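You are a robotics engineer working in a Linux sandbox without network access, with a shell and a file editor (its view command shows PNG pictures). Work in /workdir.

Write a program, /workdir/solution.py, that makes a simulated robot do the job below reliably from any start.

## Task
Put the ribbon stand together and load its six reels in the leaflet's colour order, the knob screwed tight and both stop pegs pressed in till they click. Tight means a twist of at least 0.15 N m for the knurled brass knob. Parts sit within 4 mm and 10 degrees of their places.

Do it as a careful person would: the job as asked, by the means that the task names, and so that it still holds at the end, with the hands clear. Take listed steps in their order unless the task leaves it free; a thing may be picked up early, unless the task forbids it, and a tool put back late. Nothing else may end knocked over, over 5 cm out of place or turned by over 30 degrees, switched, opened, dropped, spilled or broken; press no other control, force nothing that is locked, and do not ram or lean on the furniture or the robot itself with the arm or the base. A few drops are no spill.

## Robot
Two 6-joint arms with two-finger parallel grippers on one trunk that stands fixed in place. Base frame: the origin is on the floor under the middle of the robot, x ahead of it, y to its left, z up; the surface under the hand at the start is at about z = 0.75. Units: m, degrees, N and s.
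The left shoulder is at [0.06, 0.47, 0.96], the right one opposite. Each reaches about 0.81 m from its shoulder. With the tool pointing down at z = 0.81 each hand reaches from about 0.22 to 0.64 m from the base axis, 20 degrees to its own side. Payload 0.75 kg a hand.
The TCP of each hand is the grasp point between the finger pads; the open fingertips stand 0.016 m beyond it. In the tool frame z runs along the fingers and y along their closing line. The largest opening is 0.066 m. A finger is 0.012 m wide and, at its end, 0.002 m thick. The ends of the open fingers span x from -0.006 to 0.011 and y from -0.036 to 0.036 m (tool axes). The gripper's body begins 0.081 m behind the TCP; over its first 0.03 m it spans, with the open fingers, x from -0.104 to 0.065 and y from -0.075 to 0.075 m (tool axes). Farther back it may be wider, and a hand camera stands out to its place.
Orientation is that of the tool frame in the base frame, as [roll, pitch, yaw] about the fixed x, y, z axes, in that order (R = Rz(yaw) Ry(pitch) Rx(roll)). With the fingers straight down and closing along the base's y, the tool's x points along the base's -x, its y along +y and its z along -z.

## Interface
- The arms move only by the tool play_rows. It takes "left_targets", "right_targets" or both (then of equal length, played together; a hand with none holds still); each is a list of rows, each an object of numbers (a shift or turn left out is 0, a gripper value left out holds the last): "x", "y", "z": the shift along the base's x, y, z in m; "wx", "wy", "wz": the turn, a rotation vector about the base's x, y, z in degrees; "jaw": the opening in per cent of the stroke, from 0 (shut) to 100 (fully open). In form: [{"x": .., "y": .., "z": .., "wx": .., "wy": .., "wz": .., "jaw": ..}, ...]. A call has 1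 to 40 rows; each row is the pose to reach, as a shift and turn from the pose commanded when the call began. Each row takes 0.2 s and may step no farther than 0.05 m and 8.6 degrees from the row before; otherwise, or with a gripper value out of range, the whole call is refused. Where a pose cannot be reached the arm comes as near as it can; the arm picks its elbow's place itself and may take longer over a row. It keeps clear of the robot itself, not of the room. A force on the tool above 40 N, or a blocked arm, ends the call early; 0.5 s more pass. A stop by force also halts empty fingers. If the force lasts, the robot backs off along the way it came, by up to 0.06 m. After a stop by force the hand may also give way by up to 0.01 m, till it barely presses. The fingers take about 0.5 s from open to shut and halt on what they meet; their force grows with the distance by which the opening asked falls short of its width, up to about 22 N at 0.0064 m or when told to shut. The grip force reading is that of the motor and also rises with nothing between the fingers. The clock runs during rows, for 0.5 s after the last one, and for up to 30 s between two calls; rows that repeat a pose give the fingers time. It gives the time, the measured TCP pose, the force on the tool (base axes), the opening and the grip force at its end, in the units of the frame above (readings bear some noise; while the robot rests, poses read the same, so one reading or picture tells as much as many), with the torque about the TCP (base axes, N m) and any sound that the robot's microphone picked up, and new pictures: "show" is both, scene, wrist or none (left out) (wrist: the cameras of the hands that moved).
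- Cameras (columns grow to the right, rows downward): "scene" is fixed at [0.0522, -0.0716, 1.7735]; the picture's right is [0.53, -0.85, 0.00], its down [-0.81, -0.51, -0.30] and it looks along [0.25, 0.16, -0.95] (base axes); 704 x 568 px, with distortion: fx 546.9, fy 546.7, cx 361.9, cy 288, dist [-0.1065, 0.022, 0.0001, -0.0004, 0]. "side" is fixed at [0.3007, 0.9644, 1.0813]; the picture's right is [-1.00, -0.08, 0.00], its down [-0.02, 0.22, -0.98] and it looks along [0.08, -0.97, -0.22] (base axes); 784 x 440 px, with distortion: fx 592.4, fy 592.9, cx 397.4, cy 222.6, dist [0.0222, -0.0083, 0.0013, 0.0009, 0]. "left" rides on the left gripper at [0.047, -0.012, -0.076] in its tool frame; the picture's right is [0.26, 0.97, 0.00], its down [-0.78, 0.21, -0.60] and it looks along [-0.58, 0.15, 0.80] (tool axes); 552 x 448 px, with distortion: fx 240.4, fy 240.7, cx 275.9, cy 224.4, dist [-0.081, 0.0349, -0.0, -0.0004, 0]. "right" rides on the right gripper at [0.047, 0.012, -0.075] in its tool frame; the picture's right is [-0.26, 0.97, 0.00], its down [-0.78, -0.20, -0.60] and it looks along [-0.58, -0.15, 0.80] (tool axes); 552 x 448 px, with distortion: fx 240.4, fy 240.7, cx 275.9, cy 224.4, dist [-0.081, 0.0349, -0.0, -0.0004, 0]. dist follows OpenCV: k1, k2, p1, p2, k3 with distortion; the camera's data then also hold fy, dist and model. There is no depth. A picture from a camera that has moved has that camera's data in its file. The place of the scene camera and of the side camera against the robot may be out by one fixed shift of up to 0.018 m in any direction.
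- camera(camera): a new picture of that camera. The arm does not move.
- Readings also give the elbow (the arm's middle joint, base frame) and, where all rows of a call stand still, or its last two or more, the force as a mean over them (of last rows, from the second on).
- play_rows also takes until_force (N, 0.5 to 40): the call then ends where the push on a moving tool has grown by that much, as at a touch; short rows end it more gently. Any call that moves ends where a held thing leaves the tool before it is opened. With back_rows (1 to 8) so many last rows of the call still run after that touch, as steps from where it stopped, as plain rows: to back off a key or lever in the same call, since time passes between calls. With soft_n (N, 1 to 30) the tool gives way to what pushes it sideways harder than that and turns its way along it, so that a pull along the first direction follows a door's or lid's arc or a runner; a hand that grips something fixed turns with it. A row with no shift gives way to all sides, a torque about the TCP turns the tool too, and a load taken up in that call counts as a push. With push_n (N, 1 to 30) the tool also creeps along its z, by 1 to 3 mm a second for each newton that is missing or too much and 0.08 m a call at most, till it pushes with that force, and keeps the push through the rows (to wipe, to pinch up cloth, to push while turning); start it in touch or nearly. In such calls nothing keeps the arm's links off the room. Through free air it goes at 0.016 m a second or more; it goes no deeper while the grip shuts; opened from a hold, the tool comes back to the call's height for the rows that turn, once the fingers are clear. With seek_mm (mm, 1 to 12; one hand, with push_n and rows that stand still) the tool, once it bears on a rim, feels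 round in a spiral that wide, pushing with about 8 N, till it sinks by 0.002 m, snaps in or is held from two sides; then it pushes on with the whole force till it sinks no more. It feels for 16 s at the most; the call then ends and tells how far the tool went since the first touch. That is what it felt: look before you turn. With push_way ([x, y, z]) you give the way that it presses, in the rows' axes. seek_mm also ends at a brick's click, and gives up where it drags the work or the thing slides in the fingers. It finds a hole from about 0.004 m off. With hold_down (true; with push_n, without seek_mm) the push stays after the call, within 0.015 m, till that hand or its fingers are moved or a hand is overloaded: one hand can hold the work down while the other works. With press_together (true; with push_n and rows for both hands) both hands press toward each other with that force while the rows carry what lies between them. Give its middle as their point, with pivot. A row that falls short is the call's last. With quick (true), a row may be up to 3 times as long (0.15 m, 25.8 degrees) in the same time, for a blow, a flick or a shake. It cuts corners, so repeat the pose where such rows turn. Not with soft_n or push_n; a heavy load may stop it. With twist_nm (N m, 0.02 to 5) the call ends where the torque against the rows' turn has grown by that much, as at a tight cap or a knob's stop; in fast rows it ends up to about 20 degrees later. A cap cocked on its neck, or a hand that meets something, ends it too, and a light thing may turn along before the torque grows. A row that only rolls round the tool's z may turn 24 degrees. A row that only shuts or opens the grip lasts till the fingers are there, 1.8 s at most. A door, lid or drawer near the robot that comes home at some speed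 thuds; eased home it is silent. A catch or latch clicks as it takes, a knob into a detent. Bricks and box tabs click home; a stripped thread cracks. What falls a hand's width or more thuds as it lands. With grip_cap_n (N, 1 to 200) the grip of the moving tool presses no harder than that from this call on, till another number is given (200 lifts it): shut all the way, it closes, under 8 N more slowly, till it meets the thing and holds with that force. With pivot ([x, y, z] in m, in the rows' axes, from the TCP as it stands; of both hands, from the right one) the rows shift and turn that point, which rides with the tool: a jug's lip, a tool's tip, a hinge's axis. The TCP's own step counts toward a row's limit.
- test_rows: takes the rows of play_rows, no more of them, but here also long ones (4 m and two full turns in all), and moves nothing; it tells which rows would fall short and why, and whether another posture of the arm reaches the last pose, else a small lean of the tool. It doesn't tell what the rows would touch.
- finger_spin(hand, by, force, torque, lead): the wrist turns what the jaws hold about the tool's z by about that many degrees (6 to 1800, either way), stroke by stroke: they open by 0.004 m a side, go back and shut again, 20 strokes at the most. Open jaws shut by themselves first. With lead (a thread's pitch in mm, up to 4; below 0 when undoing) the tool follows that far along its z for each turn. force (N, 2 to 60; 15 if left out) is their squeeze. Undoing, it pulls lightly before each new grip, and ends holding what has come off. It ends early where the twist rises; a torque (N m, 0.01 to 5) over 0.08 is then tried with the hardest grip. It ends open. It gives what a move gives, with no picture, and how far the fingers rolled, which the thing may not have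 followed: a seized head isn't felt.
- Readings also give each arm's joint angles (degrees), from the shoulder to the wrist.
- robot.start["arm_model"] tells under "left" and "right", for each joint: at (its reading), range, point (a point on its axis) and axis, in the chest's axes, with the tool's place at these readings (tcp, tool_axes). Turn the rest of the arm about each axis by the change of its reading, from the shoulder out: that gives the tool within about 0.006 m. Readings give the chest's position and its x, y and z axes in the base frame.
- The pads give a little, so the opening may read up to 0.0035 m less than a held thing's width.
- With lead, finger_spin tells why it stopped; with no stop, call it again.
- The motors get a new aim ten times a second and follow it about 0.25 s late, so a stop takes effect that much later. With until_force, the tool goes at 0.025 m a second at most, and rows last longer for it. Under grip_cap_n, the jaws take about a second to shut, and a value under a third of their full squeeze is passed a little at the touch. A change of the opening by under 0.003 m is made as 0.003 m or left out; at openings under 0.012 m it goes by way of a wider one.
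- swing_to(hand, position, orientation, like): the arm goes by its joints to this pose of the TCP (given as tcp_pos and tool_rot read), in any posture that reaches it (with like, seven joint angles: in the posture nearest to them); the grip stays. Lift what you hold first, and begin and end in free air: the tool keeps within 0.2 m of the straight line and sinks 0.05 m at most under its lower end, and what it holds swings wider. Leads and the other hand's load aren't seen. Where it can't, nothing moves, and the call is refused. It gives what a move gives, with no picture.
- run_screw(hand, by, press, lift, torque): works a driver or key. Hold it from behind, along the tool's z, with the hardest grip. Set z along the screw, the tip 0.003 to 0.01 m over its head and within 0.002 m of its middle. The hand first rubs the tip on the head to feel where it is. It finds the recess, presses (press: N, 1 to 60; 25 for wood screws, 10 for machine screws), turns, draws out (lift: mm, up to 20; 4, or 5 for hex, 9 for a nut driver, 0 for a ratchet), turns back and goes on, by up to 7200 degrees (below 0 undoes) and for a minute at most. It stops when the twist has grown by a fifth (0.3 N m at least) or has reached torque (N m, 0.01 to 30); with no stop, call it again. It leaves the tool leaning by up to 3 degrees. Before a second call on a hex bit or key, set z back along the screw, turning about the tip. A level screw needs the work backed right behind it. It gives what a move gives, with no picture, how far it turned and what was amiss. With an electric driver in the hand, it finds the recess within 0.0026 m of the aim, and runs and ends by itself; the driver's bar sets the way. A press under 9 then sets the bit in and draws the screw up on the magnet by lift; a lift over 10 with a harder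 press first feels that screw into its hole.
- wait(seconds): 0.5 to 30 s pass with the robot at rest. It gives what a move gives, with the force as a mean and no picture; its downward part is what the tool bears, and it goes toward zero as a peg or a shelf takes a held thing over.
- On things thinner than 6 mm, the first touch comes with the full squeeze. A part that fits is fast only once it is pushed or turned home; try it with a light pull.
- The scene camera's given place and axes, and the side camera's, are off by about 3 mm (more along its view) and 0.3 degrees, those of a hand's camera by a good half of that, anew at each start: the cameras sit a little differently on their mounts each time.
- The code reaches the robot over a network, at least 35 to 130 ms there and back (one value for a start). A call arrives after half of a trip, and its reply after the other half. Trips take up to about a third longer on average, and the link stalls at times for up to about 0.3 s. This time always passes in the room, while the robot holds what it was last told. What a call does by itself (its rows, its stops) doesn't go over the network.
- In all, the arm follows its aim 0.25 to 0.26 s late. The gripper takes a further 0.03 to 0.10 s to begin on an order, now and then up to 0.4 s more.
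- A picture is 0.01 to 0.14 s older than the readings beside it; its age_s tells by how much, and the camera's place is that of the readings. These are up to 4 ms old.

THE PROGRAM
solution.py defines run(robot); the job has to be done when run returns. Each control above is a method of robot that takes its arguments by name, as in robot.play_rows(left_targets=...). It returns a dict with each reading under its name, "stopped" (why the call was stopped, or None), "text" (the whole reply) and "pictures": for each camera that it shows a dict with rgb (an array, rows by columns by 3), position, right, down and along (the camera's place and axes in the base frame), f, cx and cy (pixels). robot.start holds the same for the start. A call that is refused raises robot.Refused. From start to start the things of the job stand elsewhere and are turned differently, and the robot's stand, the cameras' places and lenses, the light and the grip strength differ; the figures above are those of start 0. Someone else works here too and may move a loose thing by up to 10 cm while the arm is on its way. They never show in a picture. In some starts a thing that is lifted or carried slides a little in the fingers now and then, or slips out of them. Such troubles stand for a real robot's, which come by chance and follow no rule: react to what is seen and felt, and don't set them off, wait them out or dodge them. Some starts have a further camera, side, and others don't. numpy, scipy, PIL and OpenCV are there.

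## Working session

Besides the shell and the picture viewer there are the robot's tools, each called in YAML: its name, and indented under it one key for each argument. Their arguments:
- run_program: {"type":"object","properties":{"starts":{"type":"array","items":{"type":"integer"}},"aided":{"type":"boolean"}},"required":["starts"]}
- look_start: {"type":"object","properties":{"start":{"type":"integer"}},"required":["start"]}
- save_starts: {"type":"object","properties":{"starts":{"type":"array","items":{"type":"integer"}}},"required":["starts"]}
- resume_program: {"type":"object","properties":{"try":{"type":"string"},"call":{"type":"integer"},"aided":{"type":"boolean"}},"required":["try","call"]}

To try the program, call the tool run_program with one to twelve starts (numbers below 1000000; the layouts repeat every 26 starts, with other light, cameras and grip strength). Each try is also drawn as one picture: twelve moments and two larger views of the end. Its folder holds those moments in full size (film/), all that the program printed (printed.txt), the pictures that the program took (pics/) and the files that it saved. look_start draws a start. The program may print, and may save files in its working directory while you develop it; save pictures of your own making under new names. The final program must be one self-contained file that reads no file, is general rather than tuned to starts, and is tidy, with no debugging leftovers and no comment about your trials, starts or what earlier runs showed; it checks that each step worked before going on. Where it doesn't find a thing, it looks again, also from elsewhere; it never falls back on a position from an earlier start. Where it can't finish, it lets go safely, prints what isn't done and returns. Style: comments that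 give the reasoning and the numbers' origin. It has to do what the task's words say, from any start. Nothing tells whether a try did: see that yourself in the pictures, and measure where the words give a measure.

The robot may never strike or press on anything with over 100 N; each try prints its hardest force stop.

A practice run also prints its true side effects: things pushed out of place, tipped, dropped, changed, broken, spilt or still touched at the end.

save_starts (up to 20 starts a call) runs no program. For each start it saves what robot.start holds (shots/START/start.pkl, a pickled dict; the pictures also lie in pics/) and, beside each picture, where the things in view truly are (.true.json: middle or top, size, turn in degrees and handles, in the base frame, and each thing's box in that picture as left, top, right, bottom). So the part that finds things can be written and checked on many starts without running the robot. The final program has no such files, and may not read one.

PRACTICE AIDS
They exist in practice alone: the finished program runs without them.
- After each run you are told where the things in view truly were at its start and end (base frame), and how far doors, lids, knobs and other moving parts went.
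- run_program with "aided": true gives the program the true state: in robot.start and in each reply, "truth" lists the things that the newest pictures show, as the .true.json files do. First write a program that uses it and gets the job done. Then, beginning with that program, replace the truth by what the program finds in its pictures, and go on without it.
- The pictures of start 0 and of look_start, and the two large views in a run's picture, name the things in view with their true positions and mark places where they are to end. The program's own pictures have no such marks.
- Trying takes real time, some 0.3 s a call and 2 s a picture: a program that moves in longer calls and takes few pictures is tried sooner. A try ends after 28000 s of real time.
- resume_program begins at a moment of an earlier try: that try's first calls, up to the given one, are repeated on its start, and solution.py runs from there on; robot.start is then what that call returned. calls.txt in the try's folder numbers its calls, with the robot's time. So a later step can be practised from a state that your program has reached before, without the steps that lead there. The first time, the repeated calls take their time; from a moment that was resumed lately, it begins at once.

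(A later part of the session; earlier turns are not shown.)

```bash
cd /workdir; ls; wc -l src/*.py; cat src/i_job.py
```

```text
__pycache__
dev
exp
old_src
pics
runs
shots
solution.py
src
start0
v
   158 src/a_geom.py
   373 src/b_fit.py
   238 src/c_parts.py
   188 src/d_find.py
   369 src/e_arm.py
   278 src/f_cell.py
   168 src/g_plan.py
   143 src/h_hand.py
   382 src/i_job.py
    17 src/z_main.py
  2314 total
# ---------------------------------------------------------------------------
# The job, in the leaflet's steps. Each step may be begun again after trouble.
# ---------------------------------------------------------------------------
Step = namedtuple("Step", "name way work")
PUSHING_TIP = vec(0.0094, 0, 0.016)     # the fingertips' edge that leads when the tilted hand pushes a reel
REEL_SAG = BORE_RADIUS - ROD_RADIUS     # a reel hangs on the bar
KNOB_HOLD = KNOB.rests[0].holds[0].part
# The knob's middle when 4 mm of the stud are inside it and its thread begins, and when it bears on the hub.
KNOB_PERCHED, KNOB_SEATED = STUD_TOP - 0.004 + KNOB_HEIGHT / 2, SEAT + HUB_HEIGHT + KNOB_HEIGHT / 2
KNOB_PITCH = 0.001
# The wrist's own friction reads up to 0.08 N m; a reading this much over 0.15 is surely tight.
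TIGHT = 0.24


class Job(Handler):
    dither = np.zeros(3)        # each retry aims 1 mm to another side, in case the pictures have a steady error

    def steps(self):
        order = self.cell.order
        steps = [Step("cross bar", BAR_WAY, self.fit_bar), Step("knob", KNOB_WAY, self.fit_knob)]
        for (k, place), end in product(enumerate(REEL_PLACES), (-1, 1)):
            reel = self.cell.reels[order[3 + k] if end > 0 else order[2 - k]]
            steps.append(Step(reel.name, reel_way(end, place), partial(self.load_reel, reel, end, place)))
        return steps + [Step(f"{name} stop peg", peg_way(end), partial(self.press_peg, end))
                        for name, end in (("first", -1), ("second", 1))]

    def sight(self, arm, reach, pivot):
        """Measure the held part and the stand in one picture, so that the arm's own error drops out."""
        cell, picture = self.cell, arm.look()
        if cell.held(arm) and not cell.measure_hold(arm, picture):
            raise Trouble(f"the {cell.held(arm).name} can't be made out in the fingers")
        cell.watch(picture, cell.stand, reach, pivot)
        return picture

    def sight_end(self, arm, reach, end):
        """Like sight, and then go by the bar's end itself, which is nearer and what matters."""
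        cell, bar, point = self.cell, self.cell.bar, vec(end * PEG_HOLE, 0, 0)
        picture = self.sight(arm, reach, point + BAR_AXIS * UP)
        fit = fit_part(picture, bar.shape, bar.pose, vec(0.1, 0.1, 0.3, 0.0015, 0.0015, 0.001),
                       bodies=[(thing.shape, thing.pose) for thing in cell.known(bar)], axes=bar.pose[:3, :3])
        if fit.share > bar.kind.share:
            cell.stand.put(shifted(cell.stand.pose, apply(fit.pose, point) - apply(bar.pose, point)))
        return picture

    def seen_on_stand(self, picture, part, guesses, spread):
        """Where the picture shows a part that sits on the stand, in the stand's axes."""
        stand = self.cell.stand
        fit = fit_thing(picture, part, guesses, spread, 0.0, self.cell.known(part), stand.pose[:3, :3])
        if fit.share < part.kind.share:
            raise Trouble(f"the {part.name} can't be made out on the stand")
        return inv(stand.pose) @ fit.pose

    def best_hand(self, way):
        """The arm and the turn for going back to a part that is on the stand already."""
        options = [(*self.planner.best_turn(arm, way, way.kind.rests[0].holds[0].part), arm) for arm in self.cell.arms]
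        _, end, arm = min(options, key=lambda option: option[0])
        return arm, end[:3, :3]

    def advance(self, arm, T, slack):
        """Go slowly to T; a hand that falls short by more than `slack` has met something."""
        way = unit(T[:3, 3] - arm.pose[:3, 3])
        arm.glide(T, 0.003)
        if (T[:3, 3] - arm.pose[:3, 3]) @ way > slack:
            raise Trouble(f"the {self.cell.held(arm).name} does not go on")

    # -- Bar and knob -------------------------------------------------------
    def over_stud(self, arm, turn, height):
        """Bring the held part's hole 4 mm over the stud. Gives the hand's pose for any height of its underside."""
        cell, stand, part = self.cell, self.cell.stand, self.cell.held(arm)
        top = STUD_TOP * UP

        def tool(up, aside=0.0):
            return stand.pose @ pose(turn, top + turn @ (self.dither + (0, aside, height / 2 + up))) @ inv(part.local)

        cell.move(arm, tool(0.03))
        arm.way_out = arm.pose
        self.sight(arm, 0.02, top)
        peeks = []
        for aside in (PEEK, -PEEK):
            arm.glide(tool(0.012, aside))
            self.sight(arm, 0.004, top)
            peeks.append(stand.pose)
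        stand.put(between(*peeks, 0.5))
        arm.settle(tool(0.004), part.local[:3, 3], within=0.0004)
        return tool

    def fit_bar(self):
        cell, bar = self.cell, self.cell.bar
        if bar.carrier is cell.stand:
            return
        arm, turn = self.fetch(bar, BAR_WAY)
        tool = self.over_stud(arm, turn, HUB_HEIGHT)
        self.advance(arm, tool(-0.007), 0.005)
        # Let go any higher, the bar cocks on the stud; so it is pressed onto its seat between the cheeks.
        self.advance(arm, tool(SEAT - STUD_TOP - 0.002), 0.009)
        self.sight(arm, 0.004, STUD_TOP * UP)
        # From above, heights read up to 4 mm too large; on top of the cheeks the bar would be 6 mm higher still.
        x, y, z = (inv(cell.stand.pose) @ bar.pose)[:3, 3]
        if math.hypot(x, y) > 0.003 or z > BAR_AXIS + 0.0055:
            raise Trouble("the cross bar does not reach its seat")
        arm.relax()
        bar.put(cell.stand.pose @ pose(None, BAR_AXIS * UP), cell.stand)
        self.let_go(arm, BAR.opening, arm.way_out)

    def fit_knob(self):
        cell, stand, knob = self.cell, self.cell.stand, self.cell.knob
        if knob.carrier is stand:
            arm, turn = self.best_hand(KNOB_WAY)
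            cell.move(arm, stand.pose @ pose(turn, (STUD_TOP + 0.04) * UP) @ inv(KNOB_HOLD), KNOB.opening)
            arm.way_out = arm.pose
            self.sight(arm, 0.02, STUD_TOP * UP)
        else:
            arm, turn = self.fetch(knob, KNOB_WAY)
            self.start_knob(arm, turn)
        # A fingertip that rubs on the hub could feign the stop, so two grips in a row must find the knob tight.
        tight = 0
        for _ in range(14):
            self.regrip(arm)
            tight = tight + 1 if (tight or self.stroke(arm)) and self.tighten(arm) else 0
            arm.relax()
            if tight == 2:
                break
        else:
            raise Trouble("the knob does not come tight")
        knob.put(stand.pose @ pose(None, KNOB_SEATED * UP), stand)
        self.let_go(arm, KNOB.opening, arm.way_out)
        # The bar had 2.5 degrees of play between the cheeks; now it is fast.
        picture = self.sight(arm, 0.01, STUD_TOP * UP)
        bar = self.seen_on_stand(picture, cell.bar, [cell.bar.pose], vec(0.2, 0.2, 2.0, 0.002, 0.002, 0.002))
        cell.bar.put(stand.pose @ pose(rot_z(bearing(bar[:3, 0])), BAR_AXIS * UP), stand)
        cell.bar.firm = knob.firm = True

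    def start_knob(self, arm, turn):
        """Set the knob on, give it a first turn, and try it with a light pull."""
        stand, knob = self.cell.stand, self.cell.knob

        def height():
            self.sight(arm, 0.006, STUD_TOP * UP)
            return (inv(stand.pose) @ knob.pose)[2, 3]

        self.advance(arm, self.over_stud(arm, turn, KNOB_HEIGHT)(-0.005), 0.008)
        if height() > KNOB_PERCHED + 0.003:
            raise Trouble("the knob does not go onto the stud")
        rise = 0.0
        try:
            self.stroke(arm)
            arm.relax()
            before, T = height(), arm.pose
            arm.glide(shifted(T, 0.006 * UP), 0.003)
            rise = height() - before
            if rise > 0.003:
                raise Trouble("the knob's thread does not take")
            arm.glide(T, 0.003)
        finally:
            # In doubt it counts as fast, so that the hand never carries off the stand by it.
            if rise <= 0.003 and knob.carrier is arm:
                knob.put(stand.pose @ pose(None, (KNOB_PERCHED - KNOB_PITCH / 2) * UP), stand)

    def regrip(self, arm):
        """Open, roll the wrist back to the start of its range, and shut again with the knob in the middle of the pads."""
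        knob = self.cell.knob
        arm.set_jaw(KNOB.opening)
        arm.roll(165 * SIDE[arm.hand] - arm.aim[5], 20)
        for _ in range(2):
            self.sight(arm, 0.01, STUD_TOP * UP)
            R = frame(-UP, arm.pose[:3, 0])
            T = pose(R, knob.pose[:3, 3] - R @ KNOB_HOLD[:3, 3])
            far = gap(arm.pose, T)[0] > 0.006
            arm.settle(T, within=0.001, tries=3)
            if not far:
                break
        arm.way_out = shifted(arm.pose, 0.04 * UP)
        arm.set_jaw(0.0)
        self.cell.check_grip(arm, knob)

    def stroke(self, arm):
        """Turn the knob clockwise to the end of the wrist's range; tells whether the twist rose on the way.

        The hand goes round the knob's axis, which lies 4 mm off its own. Left to itself the stand
        would turn at 0.12 N m, so near the stop the hand presses it down, and the calls are short.
        """
        knob, T = self.cell.knob, arm.pose
        middle = (inv(T) @ knob.pose)[:3, 3] * (1, 0, 1)
        postures = [arm.posture(T @ turned(pose(None, KNOB_PITCH * angle / 360 * UP), rot_z(angle), middle))
                    for angle in np.arange(7.0, 163.0 + SIDE[arm.hand] * arm.q[5], 7.0)]
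        postures = [q for q in postures if q is not None]
        while postures:
            free = knob.carrier is not arm and knob.local[2, 3] > KNOB_SEATED + 1.3 * KNOB_PITCH
            count, before = 23 if free else 6, arm.q[5]
            reply = arm.play(arm.aims(postures[:count]), twist_nm=0.1, **({} if free else {"push_n": 10}))
            del postures[:count]
            self.cell.check_grip(arm, knob)
            if knob.carrier is not arm:
                knob.local = pose(None, max(KNOB_SEATED, knob.local[2, 3] - KNOB_PITCH * abs(arm.q[5] - before) / 360) * UP)
            if reply["stopped"] or arm.torque[2] > 0.15:
                return True
        return False

    def tighten(self, arm):
        """The stop is stiff: a few degrees more must bring the twist, or else it wasn't the stop."""
        for _ in range(5):
            arm.roll(-SIDE[arm.hand] * 3.0, 1.5, push_n=12)
            if arm.torque[2] >= TIGHT:
                return True
        return False

    # -- Reels --------------------------------------------------------------
    def load_reel(self, reel, end, place):
        bar, way = self.cell.bar, reel_way(end, place)
        if reel.carrier is bar:
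            held = REEL.rests[0].holds[0].part
            arm, turn = self.best_hand(way)
        else:
            arm, turn = self.fetch(reel, way)
            self.thread_reel(arm, turn, end)
            held = reel.local
            reel.put(bar.pose @ pose(turn, (0, 0, -REEL_SAG) + (inv(bar.pose) @ reel.pose)[:3, 3] * (1, 0, 0)), bar)
            arm.set_jaw(REEL.opening)
        self.push_reel(arm, reel, turn @ held[:3, :3].T, end, place)
        reel.firm = True

    def thread_reel(self, arm, turn, end):
        """The bar's chamfer takes up 2.8 mm. The reel goes on till its outer face is 11 mm past the bar's end."""
        cell, reel, tip = self.cell, self.cell.held(arm), vec(end * BAR_END, 0, BAR_AXIS)

        def tool(x, aside=np.zeros(3)):
            return cell.bar.pose @ pose(turn, (end * x, 0, 0) + turn @ aside) @ inv(reel.local)

        cell.move(arm, tool(0.16))
        arm.way_out = arm.pose
        self.sight(arm, 0.02, tip)
        for _ in range(3):
            arm.settle(tool(0.132, self.dither), reel.local[:3, 3], -end * cell.bar.pose[:3, 0], within=0.0007, tries=3)
            self.sight(arm, 0.004, tip)
            if norm((inv(tool(0.132, self.dither) @ reel.local) @ reel.pose)[:2, 3]) < 0.0012:
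                break
        self.advance(arm, tool(0.112, self.dither), 0.004)
        self.advance(arm, tool(0.090), 0.004)
        self.sight(arm, 0.004, tip)
        if norm((inv(cell.bar.pose) @ reel.pose)[:3, 3] - (end * 0.090, 0, 0)) > 0.005:
            raise Trouble(f"the {reel.name} does not go onto the bar")
        arm.relax()

    def push_reel(self, arm, reel, turn, end, place):
        """With the fingertips astride the bar, push the reel to its place; it can't be drawn back, so in stages."""
        cell, bar = self.cell, self.cell.bar
        along = end * bar.pose[:3, 0]

        def tool(x):
            """The hand that touches a reel whose middle is at x."""
            return bar.pose @ pose(turn, (end * (x + REEL_WIDTH / 2), 0, 0) - turn @ PUSHING_TIP)

        def put(x):
            reel.local = pose(reel.local[:3, :3], (end * x, 0, -REEL_SAG))

        def measure():
            picture = self.sight(arm, 0.006, vec(end * place, 0, BAR_AXIS))
            guesses = [shifted(reel.pose, shift * along) for shift in (0.0, -0.004, 0.004, 0.008)]
            x = end * self.seen_on_stand(picture, reel, guesses, vec(2, 2, 2, 0.005, 0.0015, 0.0015))[0, 3]
            put(x)
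            return x

        if arm.way_out is None:
            cell.move(arm, tool(0.125), 0.024)
            self.sight(arm, 0.02, vec(end * BAR_END, 0, BAR_AXIS))
        arm.way_out = tool(0.125)
        arm.glide(tool(end * reel.local[0, 3] + 0.015))
        arm.set_jaw(0.024)
        x = measure()
        if x > place + 0.002:
            goal = min(x - 0.001, place + 0.006)
            arm.glide(tool(goal), 0.004)
            put(goal)
            x = measure()
        # Once the fingertips touch the reel, it goes as far as they do.
        for _ in range(4):
            if x > place + 0.0015:
                arm.glide(shifted(arm.pose, (place + 0.0005 - x) * along), 0.002)
                put(place + 0.0005)
                x = measure()
        arm.withdraw()
        if x > place + 0.003:
            raise Trouble(f"the {reel.name} stops {1000 * (x - place):.0f} mm short of its place")

    # -- Pegs ---------------------------------------------------------------
    def press_peg(self, end):
        cell, bar, way = self.cell, self.cell.bar, peg_way(end)
        if any(peg.carrier is bar and end * peg.local[0, 3] > 0 for peg in cell.pegs):
            return
        pegs = [peg for peg in cell.pegs if peg.carrier is not bar]
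        peg = min(pegs, key=lambda peg: -np.inf if peg.carrier else self.planner.fetch(peg, way)[0] if peg.known else np.inf)
        arm, turn = self.fetch(peg, way)
        hole = vec(end * PEG_HOLE, 0, ROD_RADIUS)

        def tool(up, out=0.0):
            return bar.pose @ pose(turn, hole + (end * out, 0, up) - PEG_TIP) @ inv(peg.local)

        def tip_miss():
            return apply(inv(bar.pose) @ peg.pose, PEG_TIP) - hole

        cell.move(arm, tool(0.015, 0.02))
        arm.way_out = arm.pose
        self.sight_end(arm, 0.02, end)
        arm.settle(tool(0.006), apply(peg.local, PEG_TIP), tries=2)
        arm.way_out = tool(0.015)
        for _ in range(4):
            self.sight_end(arm, 0.004, end)
            tip = apply(peg.local, PEG_TIP)
            arm.settle(tool(0.002), tip, within=0.0003)
            # The hole's mouth takes up 1.8 mm, and the pin sinks 3 mm before it meets the catch.
            arm.swing(arm.aim + arm.stroke(tool(0.002), tip, -UP, 0.006))
            self.sight_end(arm, 0.004, end)
            if norm(tip_miss()[:2]) < 0.0016 and tip_miss()[2] < -0.001:
                break
            arm.glide(tool(0.006), 0.003)
        else:
            raise Trouble("the stop peg does not find its hole")
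        # It snaps at about 15 N; from 25 N on the stand would tip.
        for push in (12, 16, 20, 24):
            if "snap" in arm.play([arm.aim] * 8, push_n=push, push_way=[0, 0, -1])["text"]:
                break
        else:
            raise Trouble("the stop peg does not click")
        arm.relax()
        way_out = tool(0.01, 0.03)
        peg.put(bar.pose @ pose(turn, hole + PEG_HEAD / 2 * UP), bar)
        self.let_go(arm, PEG.opening, way_out)

    # -- Going through the steps --------------------------------------------
    def recover(self):
        """Take the hands back into free air; fingers that shouldn't hold anything open first."""
        for arm in self.cell.arms:
            if self.cell.held(arm):
                with suppress(Trouble):
                    self.cell.check_grip(arm)
            with suppress(Trouble):
                if arm.way_out is not None:
                    arm.relax()
                    if not self.cell.held(arm):
                        arm.set_jaw(arm.width + 0.012)
                    arm.withdraw()

    def attempt(self, name, work, tries=7):
        for retry in range(tries):
            self.dither = 0.001 * heading(137.5 * retry) * (retry > 1)
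            try:
                return work()
            except Trouble as trouble:
                print(f"{name}: {trouble}")
                self.recover()
        raise Trouble(f"gave up at: {name}")

    def prepare(self, steps):
        """Look at the table afresh and see that the stand stands well for the steps that are left."""
        cell = self.cell
        cell.survey()
        cell.require(cell.stand)
        ways, bare = [step.way for step in steps], cell.bar.carrier is not cell.stand
        awkward = self.planner.work_costs(cell.stand.pose[None], ways if bare else ways[:1])[0] > (4.0 if bare else 20.0)
        for arm in cell.arms:
            part = cell.held(arm)
            if part and (awkward or part.kind is not steps[0].way.kind or part.kind is REEL and part.name != steps[0].name):
                self.set_down(arm)
                cell.survey()
        if awkward:
            self.place_stand([BAR_WAY, KNOB_WAY] * bare + END_WAYS, 4.0)
        if bare and not any(map(cell.held, cell.arms)):
            self.clear_round_stand()

    def do(self, steps):
        self.prepare(steps)
        steps[0].work()

    def finish(self):
        """Lay down whatever a hand still holds, and take the hands clear."""
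        for arm in self.cell.arms:
            if self.cell.held(arm):
                self.attempt("letting go", partial(self.set_down, arm), 3)
        for arm in self.cell.arms:
            self.attempt("parking", partial(self.cell.park, arm), 3)
```

```bash
cd /workdir; cat src/e_arm.py
```

```text
# ---------------------------------------------------------------------------
# Keeping clear: the arm as balls among the things' shapes.
# ---------------------------------------------------------------------------
class Trouble(Exception):
    """A step did not work; the caller may look again and retry."""


class Refusal(Trouble):
    """The robot would not take a call; nothing has moved."""


class Obstacles:
    """Things to keep clear of, and a map of how far each cell of the table lies from unknown clutter."""

    def __init__(self, things, clutter):
        self.bodies, self.clutter = [(thing.shape, thing.pose) for thing in things], clutter

    def clearance(self, centres, radii):
        """The room round each ball, counted up to 5 cm."""
        points, radii = centres.reshape(-1, 3), np.broadcast_to(radii, centres.shape[:-1]).ravel()
        room = np.full(len(points), 0.05)
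        for shape, T in self.bodies:
            near = np.flatnonzero(np.linalg.norm(points - T[:3, 3], axis=1) < shape.size + 0.05 + radii)
            room[near] = np.minimum(room[near], shape.distance(apply(inv(T), points[near])) - radii[near])
        return room.reshape(centres.shape[:-1])

    def crowding(self, centres, radii):
        """How deep each ball is in the clutter, if that is 5 cm high."""
        above = np.maximum(centres[..., 2] - TABLE - 0.05, 0)
        return np.maximum(radii + 0.005 - np.hypot(self.clutter[cell_of(centres)], above), 0)


# The robot refuses to come nearer to its own platform than this box.
PLATFORM = Kind(Shape().box((-0.2, -0.6, 0.0), (0.187, 0.6, 0.842), "steel", edges=False))

FINGER_BALLS = np.array([(0.004, 0.002, 0.012, 0.004), (0.004, 0.003, 0.003, 0.007), (0.003, 0.006, -0.011, 0.011),
                         (0.009, 0.012, -0.028, 0.011), (-0.006, 0.012, -0.028, 0.011),
                         (0.016, 0.014, -0.052, 0.017), (-0.008, 0.014, -0.052, 0.017), (0.0, 0.014, -0.072, 0.02)])


def gripper_balls(hand, width):
    """Fingers, rail, body, wrist, the small camera (+x) and the big bracket (-x), in tool axes."""
    fingers = [np.column_stack([on_finger(FINGER_BALLS[:, :3], sign, width), FINGER_BALLS[:, 3]]) for sign in (-1, 1)]
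    lens = -0.012 * SIDE[hand]
    body = [(0.0, y, -0.098, 0.021) for y in (-0.057, -0.028, 0.0, 0.028, 0.057)] + [
        (-0.005, -0.02, -0.125, 0.033), (-0.005, 0.02, -0.125, 0.033), (-0.005, 0, -0.16, 0.036), (0, 0, -0.2, 0.045),
        (0.052, lens, -0.082, 0.015), (0.033, lens, -0.088, 0.009), (-0.045, 0, -0.135, 0.018),
        (-0.087, -0.009, -0.116, 0.02), (-0.087, 0.009, -0.116, 0.02), (-0.07, 0, -0.135, 0.024)]
    return np.vstack(fingers + [body])


def moved_balls(T, balls):
    """The centres of balls carried by one pose or many."""
    return balls[:, :3] @ np.swapaxes(T[..., :3, :3], -1, -2) + T[..., None, :3, 3]


# ---------------------------------------------------------------------------
# One arm. Its joints read true but for a fixed offset each, which the pictures reveal;
# all poses here are true ones.
# ---------------------------------------------------------------------------
STROKE = 0.066
GRIP = vec(0.004, 0.0, 0.012)     # the middle of the pads' ends, in tool axes
FOREARM_BALLS = np.array([(0.15, 0.047), (0.3, 0.04), (0.5, 0.025), (0.7, 0.03), (1.0, 0.045)])  # share, radius
PARKED = vec(-20, -15, 100, 0, 85, 0)     # swung out to its own side, out of the scene camera's view of the parts


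class Arm:
    def __init__(self, cell, hand, start):
        self.cell, self.hand = cell, hand
        self.offset = np.zeros(6)
        self.table = None       # the table's colour in this hand's camera
        self.way_out = None     # the pose in free air that the hand can go straight back to from its work
        self.read(start)
        # `aim` is the posture last commanded; `bias` is how far the dead bands' edges lie off their usual place.
        self.bias = np.zeros((2, 6))
        self.aim = self.q + self.band(self.q).mean(0)
        self.given_mount = inv(forward(hand, self.q)[0]) @ Picture(start["pictures"][hand]).place
        self.mount = self.given_mount

    def read(self, reply):
        self.width = reply[self.hand + "_grip_width"]
        self.torque = np.array(reply[self.hand + "_wrist_torque"], float)
        self.q = np.delete(np.array(reply[self.hand + "_joint angles"], float), 2)
        turn = Rotation.from_euler("xyz", reply[self.hand + "_tool_rot"], degrees=True).as_matrix()
        # The angles read to 0.1 degree (1 mm at the hand), the pose to 0.1 mm: take the angles from it.
        q = inverse(self.hand, pose(turn, reply[self.hand + "_tcp_pos"]))
        if np.abs(q - self.q).max() < 3.0:
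            self.q = q

    def tool(self, q=None):
        return forward(self.hand, (self.q if q is None else q) + self.offset)[0]

    @property
    def pose(self):
        return self.tool()

    def margins(self, T):
        """The readings at which the tool is at T, and how far each lies inside its range.

        Under 15 degrees of wrist bend the robot might flip the wrist; a nearly straight elbow
        (at 11 degrees) can't be steered outward.
        """
        q = wrap(inverse(self.hand, T) - self.offset)
        low = np.maximum(JOINT_LOW, (-180, -180, 18 - self.offset[2], -180, 11, -180))
        return q, np.minimum(q - low, JOINT_HIGH - q)

    def posture(self, T, margin=2.0):
        q, margins = self.margins(T)
        return q if margins.min() > margin else None

    def balls(self, q, width, load=np.zeros((0, 4))):
        """Centres and radii: the fingers first, then the gripper, its load and the forearm."""
        T, elbow, wrist = forward(self.hand, q + self.offset)
        hand = np.vstack([gripper_balls(self.hand, width), load])
        forearm = wrist[..., None, :] + FOREARM_BALLS[:, :1] * (elbow - wrist)[..., None, :]
        return np.concatenate([moved_balls(T, hand), forearm], -2), np.concatenate([hand[:, 3], FOREARM_BALLS[:, 1]])

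    def off_platform(self, q, width):
        """The room to the platform as the robot reckons it, which is without the offsets."""
        centres, radii = self.balls(q - self.offset, width)
        return (PLATFORM.shape.distance(centres) - radii).min(-1)

    def strain(self, runs, width, obstacles):
        """How awkward each run of tool poses is, from 0 up; infinite where it can't be done.

        A joint within 25 degrees of its end costs up to 2, and so does a gap of under 15 mm.
        """
        q, margins = self.margins(runs)
        # The last 10 degrees of the elbow give only 5 mm of reach; they are kept for corrections.
        margins = margins.min(-2) - (0, 0, 10, 0, 3, 0)
        cost = 2 * (np.maximum(1 - margins / 25, 0) ** 2).sum(-1) + 0.3 * ((q[..., 3::2] / (120, 180)) ** 2).sum(-1).max(-1)
        cost[(margins.min(-1) < 4) | (np.ptp(q, axis=-2).max(-1) > 90)] = np.inf
        able = np.isfinite(cost)
        centres, radii = self.balls(q[able], width)
        over_table = (centres[..., 2] - radii - TABLE)[..., 2 * len(FINGER_BALLS):]
        room = np.minimum(obstacles.clearance(centres, radii).min((1, 2)), over_table.min((1, 2)))
        room = np.minimum(room, self.off_platform(q[able], width).min(1))
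        cost[able] += np.where(room > 0.001, 2 * np.maximum(1 - room / 0.015, 0) ** 2, np.inf)
        cost[able] += 300 * obstacles.crowding(centres, radii).max((1, 2))
        return cost

    def band(self, q):
        """Command minus reading (degrees) at which each joint starts to turn down and up.

        The joints are springs with dry friction. At the shoulder, sag and friction grow
        with how far out the elbow and the wrist are; the figures are from small test moves.
        """
        _, elbow, wrist = forward(self.hand, q)
        out_elbow, out_wrist = (norm((p - shoulder(self.hand))[:2]) for p in (elbow, wrist))
        return self.bias + np.array([(-0.14, -0.4 - 4.7 * out_wrist, -0.78, -0.18, -0.28, -0.2),
                                     (0.14, 0.15 - 2.4 * out_elbow, 0.18, 0.22, 0.20, 0.22)])

    def aims(self, postures):
        """The commands that lead the joints through these postures, each dead band taken up."""
        q, slack, commands = self.q.copy(), self.aim - self.q, []
        for goal in postures:
            low, high = self.band(goal)
            moves = np.abs(goal - q) > 0.1
            slack = np.clip(np.where(moves, np.where(goal > q, high, low), slack), low, high)
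            q = np.where(moves, goal, q)
            commands.append(q + slack)
        return commands

    def play(self, commands, jaw=None, **options):
        """One call of rows through the commanded postures."""
        start = forward(self.hand, self.aim)[0]
        rows = []
        for command in commands:
            T = forward(self.hand, command)[0]
            values = np.concatenate([T[:3, 3] - start[:3, 3], rotvec(T[:3, :3] @ start[:3, :3].T)])
            rows.append(dict(zip(("x", "y", "z", "wx", "wy", "wz"), map(float, values))))
            if jaw is not None:
                rows[-1]["jaw"] = float(np.clip(100 * jaw / STROKE, 0, 100))
        reply = self.cell.call("play_rows", **{self.hand + "_targets": rows}, **options)
        self.aim = commands[-1]
        if reply["stopped"]:
            self.relax()
        return reply

    def swing(self, command):
        """Command a posture outright. Rows leave each joint some 0.2 degrees off its aim, this 0.05."""
        T = forward(self.hand, command)[0]
        angles = Rotation.from_matrix(T[:3, :3]).as_euler("xyz", degrees=True)
        try:
            reply = self.cell.call("swing_to", hand=self.hand, position=T[:3, 3].tolist(),
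                                   orientation=angles.tolist(), like=np.insert(command, 2, 0.0).tolist())
        except Refusal:
            return self.play([command] * 2)
        self.aim = command
        if reply["stopped"]:
            self.aim = self.q + self.band(self.q).mean(0)
            raise Trouble(f"the {self.hand} arm was stopped: {reply['stopped']}")
        return reply

    def relax(self):
        """Command the present posture, so that the arm bears on nothing."""
        self.swing(self.q + self.band(self.q).mean(0))

    def follow(self, postures, jaw=None, rest=1, **options):
        """Go through the postures, a row each, and stand for `rest` more rows."""
        commands = []
        for command in self.aims(postures):
            last = commands[-1] if commands else self.aim
            distance, angle = gap(forward(self.hand, last)[0], forward(self.hand, command)[0])
            parts = int(max(distance / 0.045, angle / 8.0)) + 1
            commands += [last + (command - last) * (k + 1) / parts for k in range(parts)]
        commands += [commands[-1]] * rest
        # A row's turn is counted from the call's start, so no call may turn the tool half a turn.
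        for first in range(0, len(commands), 21):
            reply = self.play(commands[first:first + 21], jaw, **options)
            if reply["stopped"]:
                raise Trouble(f"the {self.hand} arm was stopped: {reply['stopped']}")
        return reply

    def line(self, A, B, step, margin=1.0):
        """Postures along the straight way from pose A to pose B, or None if it leaves the arm's range."""
        distance, angle = gap(A, B)
        count = int(max(distance / step, angle / 4.0)) + 1
        postures = [self.posture(between(A, B, (k + 1) / count), margin) for k in range(count)]
        if any(q is None for q in postures) or any(np.abs(a - b).max() > 60 for a, b in zip(postures, postures[1:])):
            return None
        return postures

    def glide(self, T, step=0.008, **options):
        """Go straight to T, `step` m a row."""
        postures = self.line(self.tool(), T, step)
        if postures is None or np.abs(postures[0] - self.q).max() > 60:
            raise Trouble(f"the {self.hand} arm can't go straight to its goal")
        return self.follow(postures, **options)

    def stroke(self, T, tip, way, length):
        """A joint step that takes tool point `tip` `length` along `way` and turns every joint by a sure amount.

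        A joint that hardly turns may rest anywhere in its dead band, so the tool may tilt
        by a degree about the tip to give each joint something to do.
        """
        q = self.posture(T, 0.0)
        now, probes = self.tool(q), [self.tool(q + 0.01 * d) for d in np.eye(6)]
        J = np.array([np.concatenate([apply(P, tip) - apply(now, tip), rotvec(P[:3, :3] @ now[:3, :3].T)])
                      for P in probes]).T / 0.01
        turns = np.random.default_rng(0).normal(0, 1, (400, 3))
        turns /= np.linalg.norm(turns, axis=1)[:, None]
        steps = np.linalg.solve(J, np.column_stack([np.tile(way * length, (400, 1)), turns]).T).T
        return steps[np.argmax((np.abs(steps[:, :5]) / (0.15, 0.25, 0.3, 0.45, 0.35)).min(1))]

    def settle(self, T, tip=GRIP, way=-UP, within=0.0005, along=0.0015, tries=5):
        """Bring tool point `tip` to its place at pose T, to `within` across `way` and `along` along it.

        The arm backs off 5 mm and comes in along `way`. Friction then holds every joint back
        by the same amount each time (to 0.25 mm at the hand), so each miss corrects the next run.
        """
        if self.posture(T, 1.0) is None:
            raise Trouble(f"the {self.hand} arm can't reach its goal")
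        step = self.stroke(T, tip, way, 0.004)
        if gap(self.tool(), T)[0] > 0.008 or gap(self.tool(), T)[1] > 4.0:
            self.glide(shifted(T, -0.005 * way), rest=0)
        for attempt in range(tries):
            q = self.posture(T, 0.0)
            low, high = self.band(q)
            self.swing(q - 1.3 * step + np.where(step > 0, low, high))
            self.swing(q + np.where(step > 0, high, low))
            self.bias[(step > 0).astype(int), np.arange(6)] += (0.9 if attempt == 0 else 0.6) * (q - self.q)
            self.bias = np.clip(self.bias, -1.5, 1.5)
            miss = apply(T, tip) - apply(self.tool(), tip)
            if norm(np.cross(miss, way)) < within and abs(miss @ way) < along:
                return True
        return False

    def set_jaw(self, width, rows=3, **options):
        return self.play([self.aim] * rows, jaw=width, **options)

    def roll(self, angle, step, **options):
        """Turn the last joint alone by `angle`, `step` degrees a row; a stop ends it."""
        count = math.ceil(abs(angle) / step)
        commands = [self.aim + vec(0, 0, 0, 0, 0, angle * (k + 1) / count) for k in range(count)]
        for first in range(0, count, int(170 / step)):
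            reply = self.play(commands[first:first + int(170 / step)], **options)
            if reply["stopped"]:
                break
        return reply

    def withdraw(self):
        way_out, self.way_out = self.way_out, None
        for share in (1.0, 0.6, 0.3) if way_out is not None else ():
            if self.line(self.pose, between(self.pose, way_out, share), 0.008):
                return self.glide(between(self.pose, way_out, share))

    def route(self, goal, obstacles, width, load):
        """Postures that lead to the goal posture with 15 mm of room, or as much as the two ends have."""
        def room(postures):
            centres, radii = self.balls(np.array(postures), width, load)
            least = np.minimum(obstacles.clearance(centres, radii), centres[..., 2] - radii - TABLE - 0.015).min(-1)
            return np.minimum(least, self.off_platform(np.array(postures), width))

        def clear(corners):
            postures = []
            for a, b in zip(corners, corners[1:]):
                count = int(max(np.abs(b - a)[:3].sum() / 2.0, np.abs(b - a)[3:].sum() / 6.0)) + 1
                postures += [a + (b - a) * (k + 1) / count for k in range(count)]
            ramp = 0.001 * np.arange(len(postures))
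            return np.all(room(postures) > np.minimum(np.minimum(ends[0] + ramp, ends[1] + ramp[::-1]), 0.015))

        def raised(q, lift):
            # Drawing the shoulder back lifts the hand; the wrist makes up for it.
            return np.clip(q + (0, -lift, 0, 0, lift * math.cos(math.radians(q[3])), 0),
                           np.maximum(JOINT_LOW + 5, (-180, -180, 25, -180, 15, -180)), JOINT_HIGH - 5)

        def options():
            straight = self.line(self.tool(), self.tool(goal), 0.02) if len(load) else None
            if straight and np.abs(straight[0] - self.q).max() < 30:
                yield straight[:-1]
            for a, b in ((0, 0), (8, 0), (0, 8), (8, 8), (16, 0), (0, 16), (16, 8), (8, 16), (16, 16), (25, 25)):
                yield [raised(self.q, a)] * (a > 0) + [raised(goal, b)] * (b > 0)
            generator = np.random.default_rng(0)
            for _ in range(400):
                yield [raised(q + generator.normal(0, 1, 6) * (10, 0, 12, 12, 12, 15), generator.uniform(5, 35))
                       for q in (self.q, goal)]

        ends = room([self.q, goal]) - 0.002
        for vias in options():
            if clear([self.q] + vias + [goal]):
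                return [self.q] + vias + [goal]
        raise Trouble(f"the {self.hand} arm finds no free way")

    def travel(self, goal, obstacles, load, jaw=None):
        """Go to a posture round the obstacles, easing in at the end."""
        corners = self.route(goal, obstacles, max(self.width, jaw or 0.0), load)
        postures = []
        for a, b in zip(corners, corners[1:]):
            length = max(np.abs(b - a) / (5.0, 5.0, 7.0, 7.0, 8.0, 12.0))
            count = int(max(length, gap(self.tool(a), self.tool(b))[1] / 7.0)) + 1
            shares = (np.arange(count) + 1) / count
            if b is goal:
                shares = np.concatenate([shares[:-1], 1 - vec(0.4, 0.1, 0) / count])
            postures += [a + (b - a) * share for share in shares]
        self.bias *= 0.5
        self.follow(postures, jaw)
        if np.abs(self.q - goal).max() > 8.0:
            raise Trouble(f"the {self.hand} arm did not get where it was sent")

    def look(self):
        """A picture of the hand's camera, with its true place and the fingers masked."""
        picture = Picture(self.cell.call("camera", camera=self.hand)["pictures"][self.hand])
        picture.q, picture.opening = self.q, self.width
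        return self.place(picture)

    def place(self, picture):
        picture.place, picture.table = self.tool(picture.q) @ self.mount, self.table
        picture.hidden = finger_mask(picture, self.mount, picture.opening)
        return picture

    def find_mount(self, pictures):
        """Where the camera truly sits, from the open fingers' outline; it may be 8 mm out along its view."""
        outline, spread = finger_outline(self.width), vec(0.05, 0.05, 0.05, 0.003, 0.003, 0.005)
        # The lightest of all views has the fingers on a light ground; cutting off the dark tones
        # wipes out the edges between their own faces.
        lightest = np.max([picture.rgb for picture in pictures], axis=0)
        flat = pictures[0].showing(np.maximum(lightest, 0.5 * np.percentile(lightest, 75)))
        rough = max((fit_shape(flat, outline, inv(shifted(self.given_mount, (0, y, z))), spread, (10, 7, 4, 3),
                               prior=inv(self.given_mount))
                     for y in (-0.003, 0.0, 0.003) for z in (-0.005, 0.0, 0.005)), key=lambda fit: fit.share)
        fits = [fit_shape(picture.showing(picture.rgb), outline, rough.X, spread, (2, 2), prior=inv(self.given_mount))
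                for picture in pictures]
        places = [inv(fit.X)[:3, 3] for fit in fits if fit.share > 0.7]
        if places:
            self.mount = pose(self.given_mount[:3, :3], np.median(places, axis=0))
        return bool(places)
```

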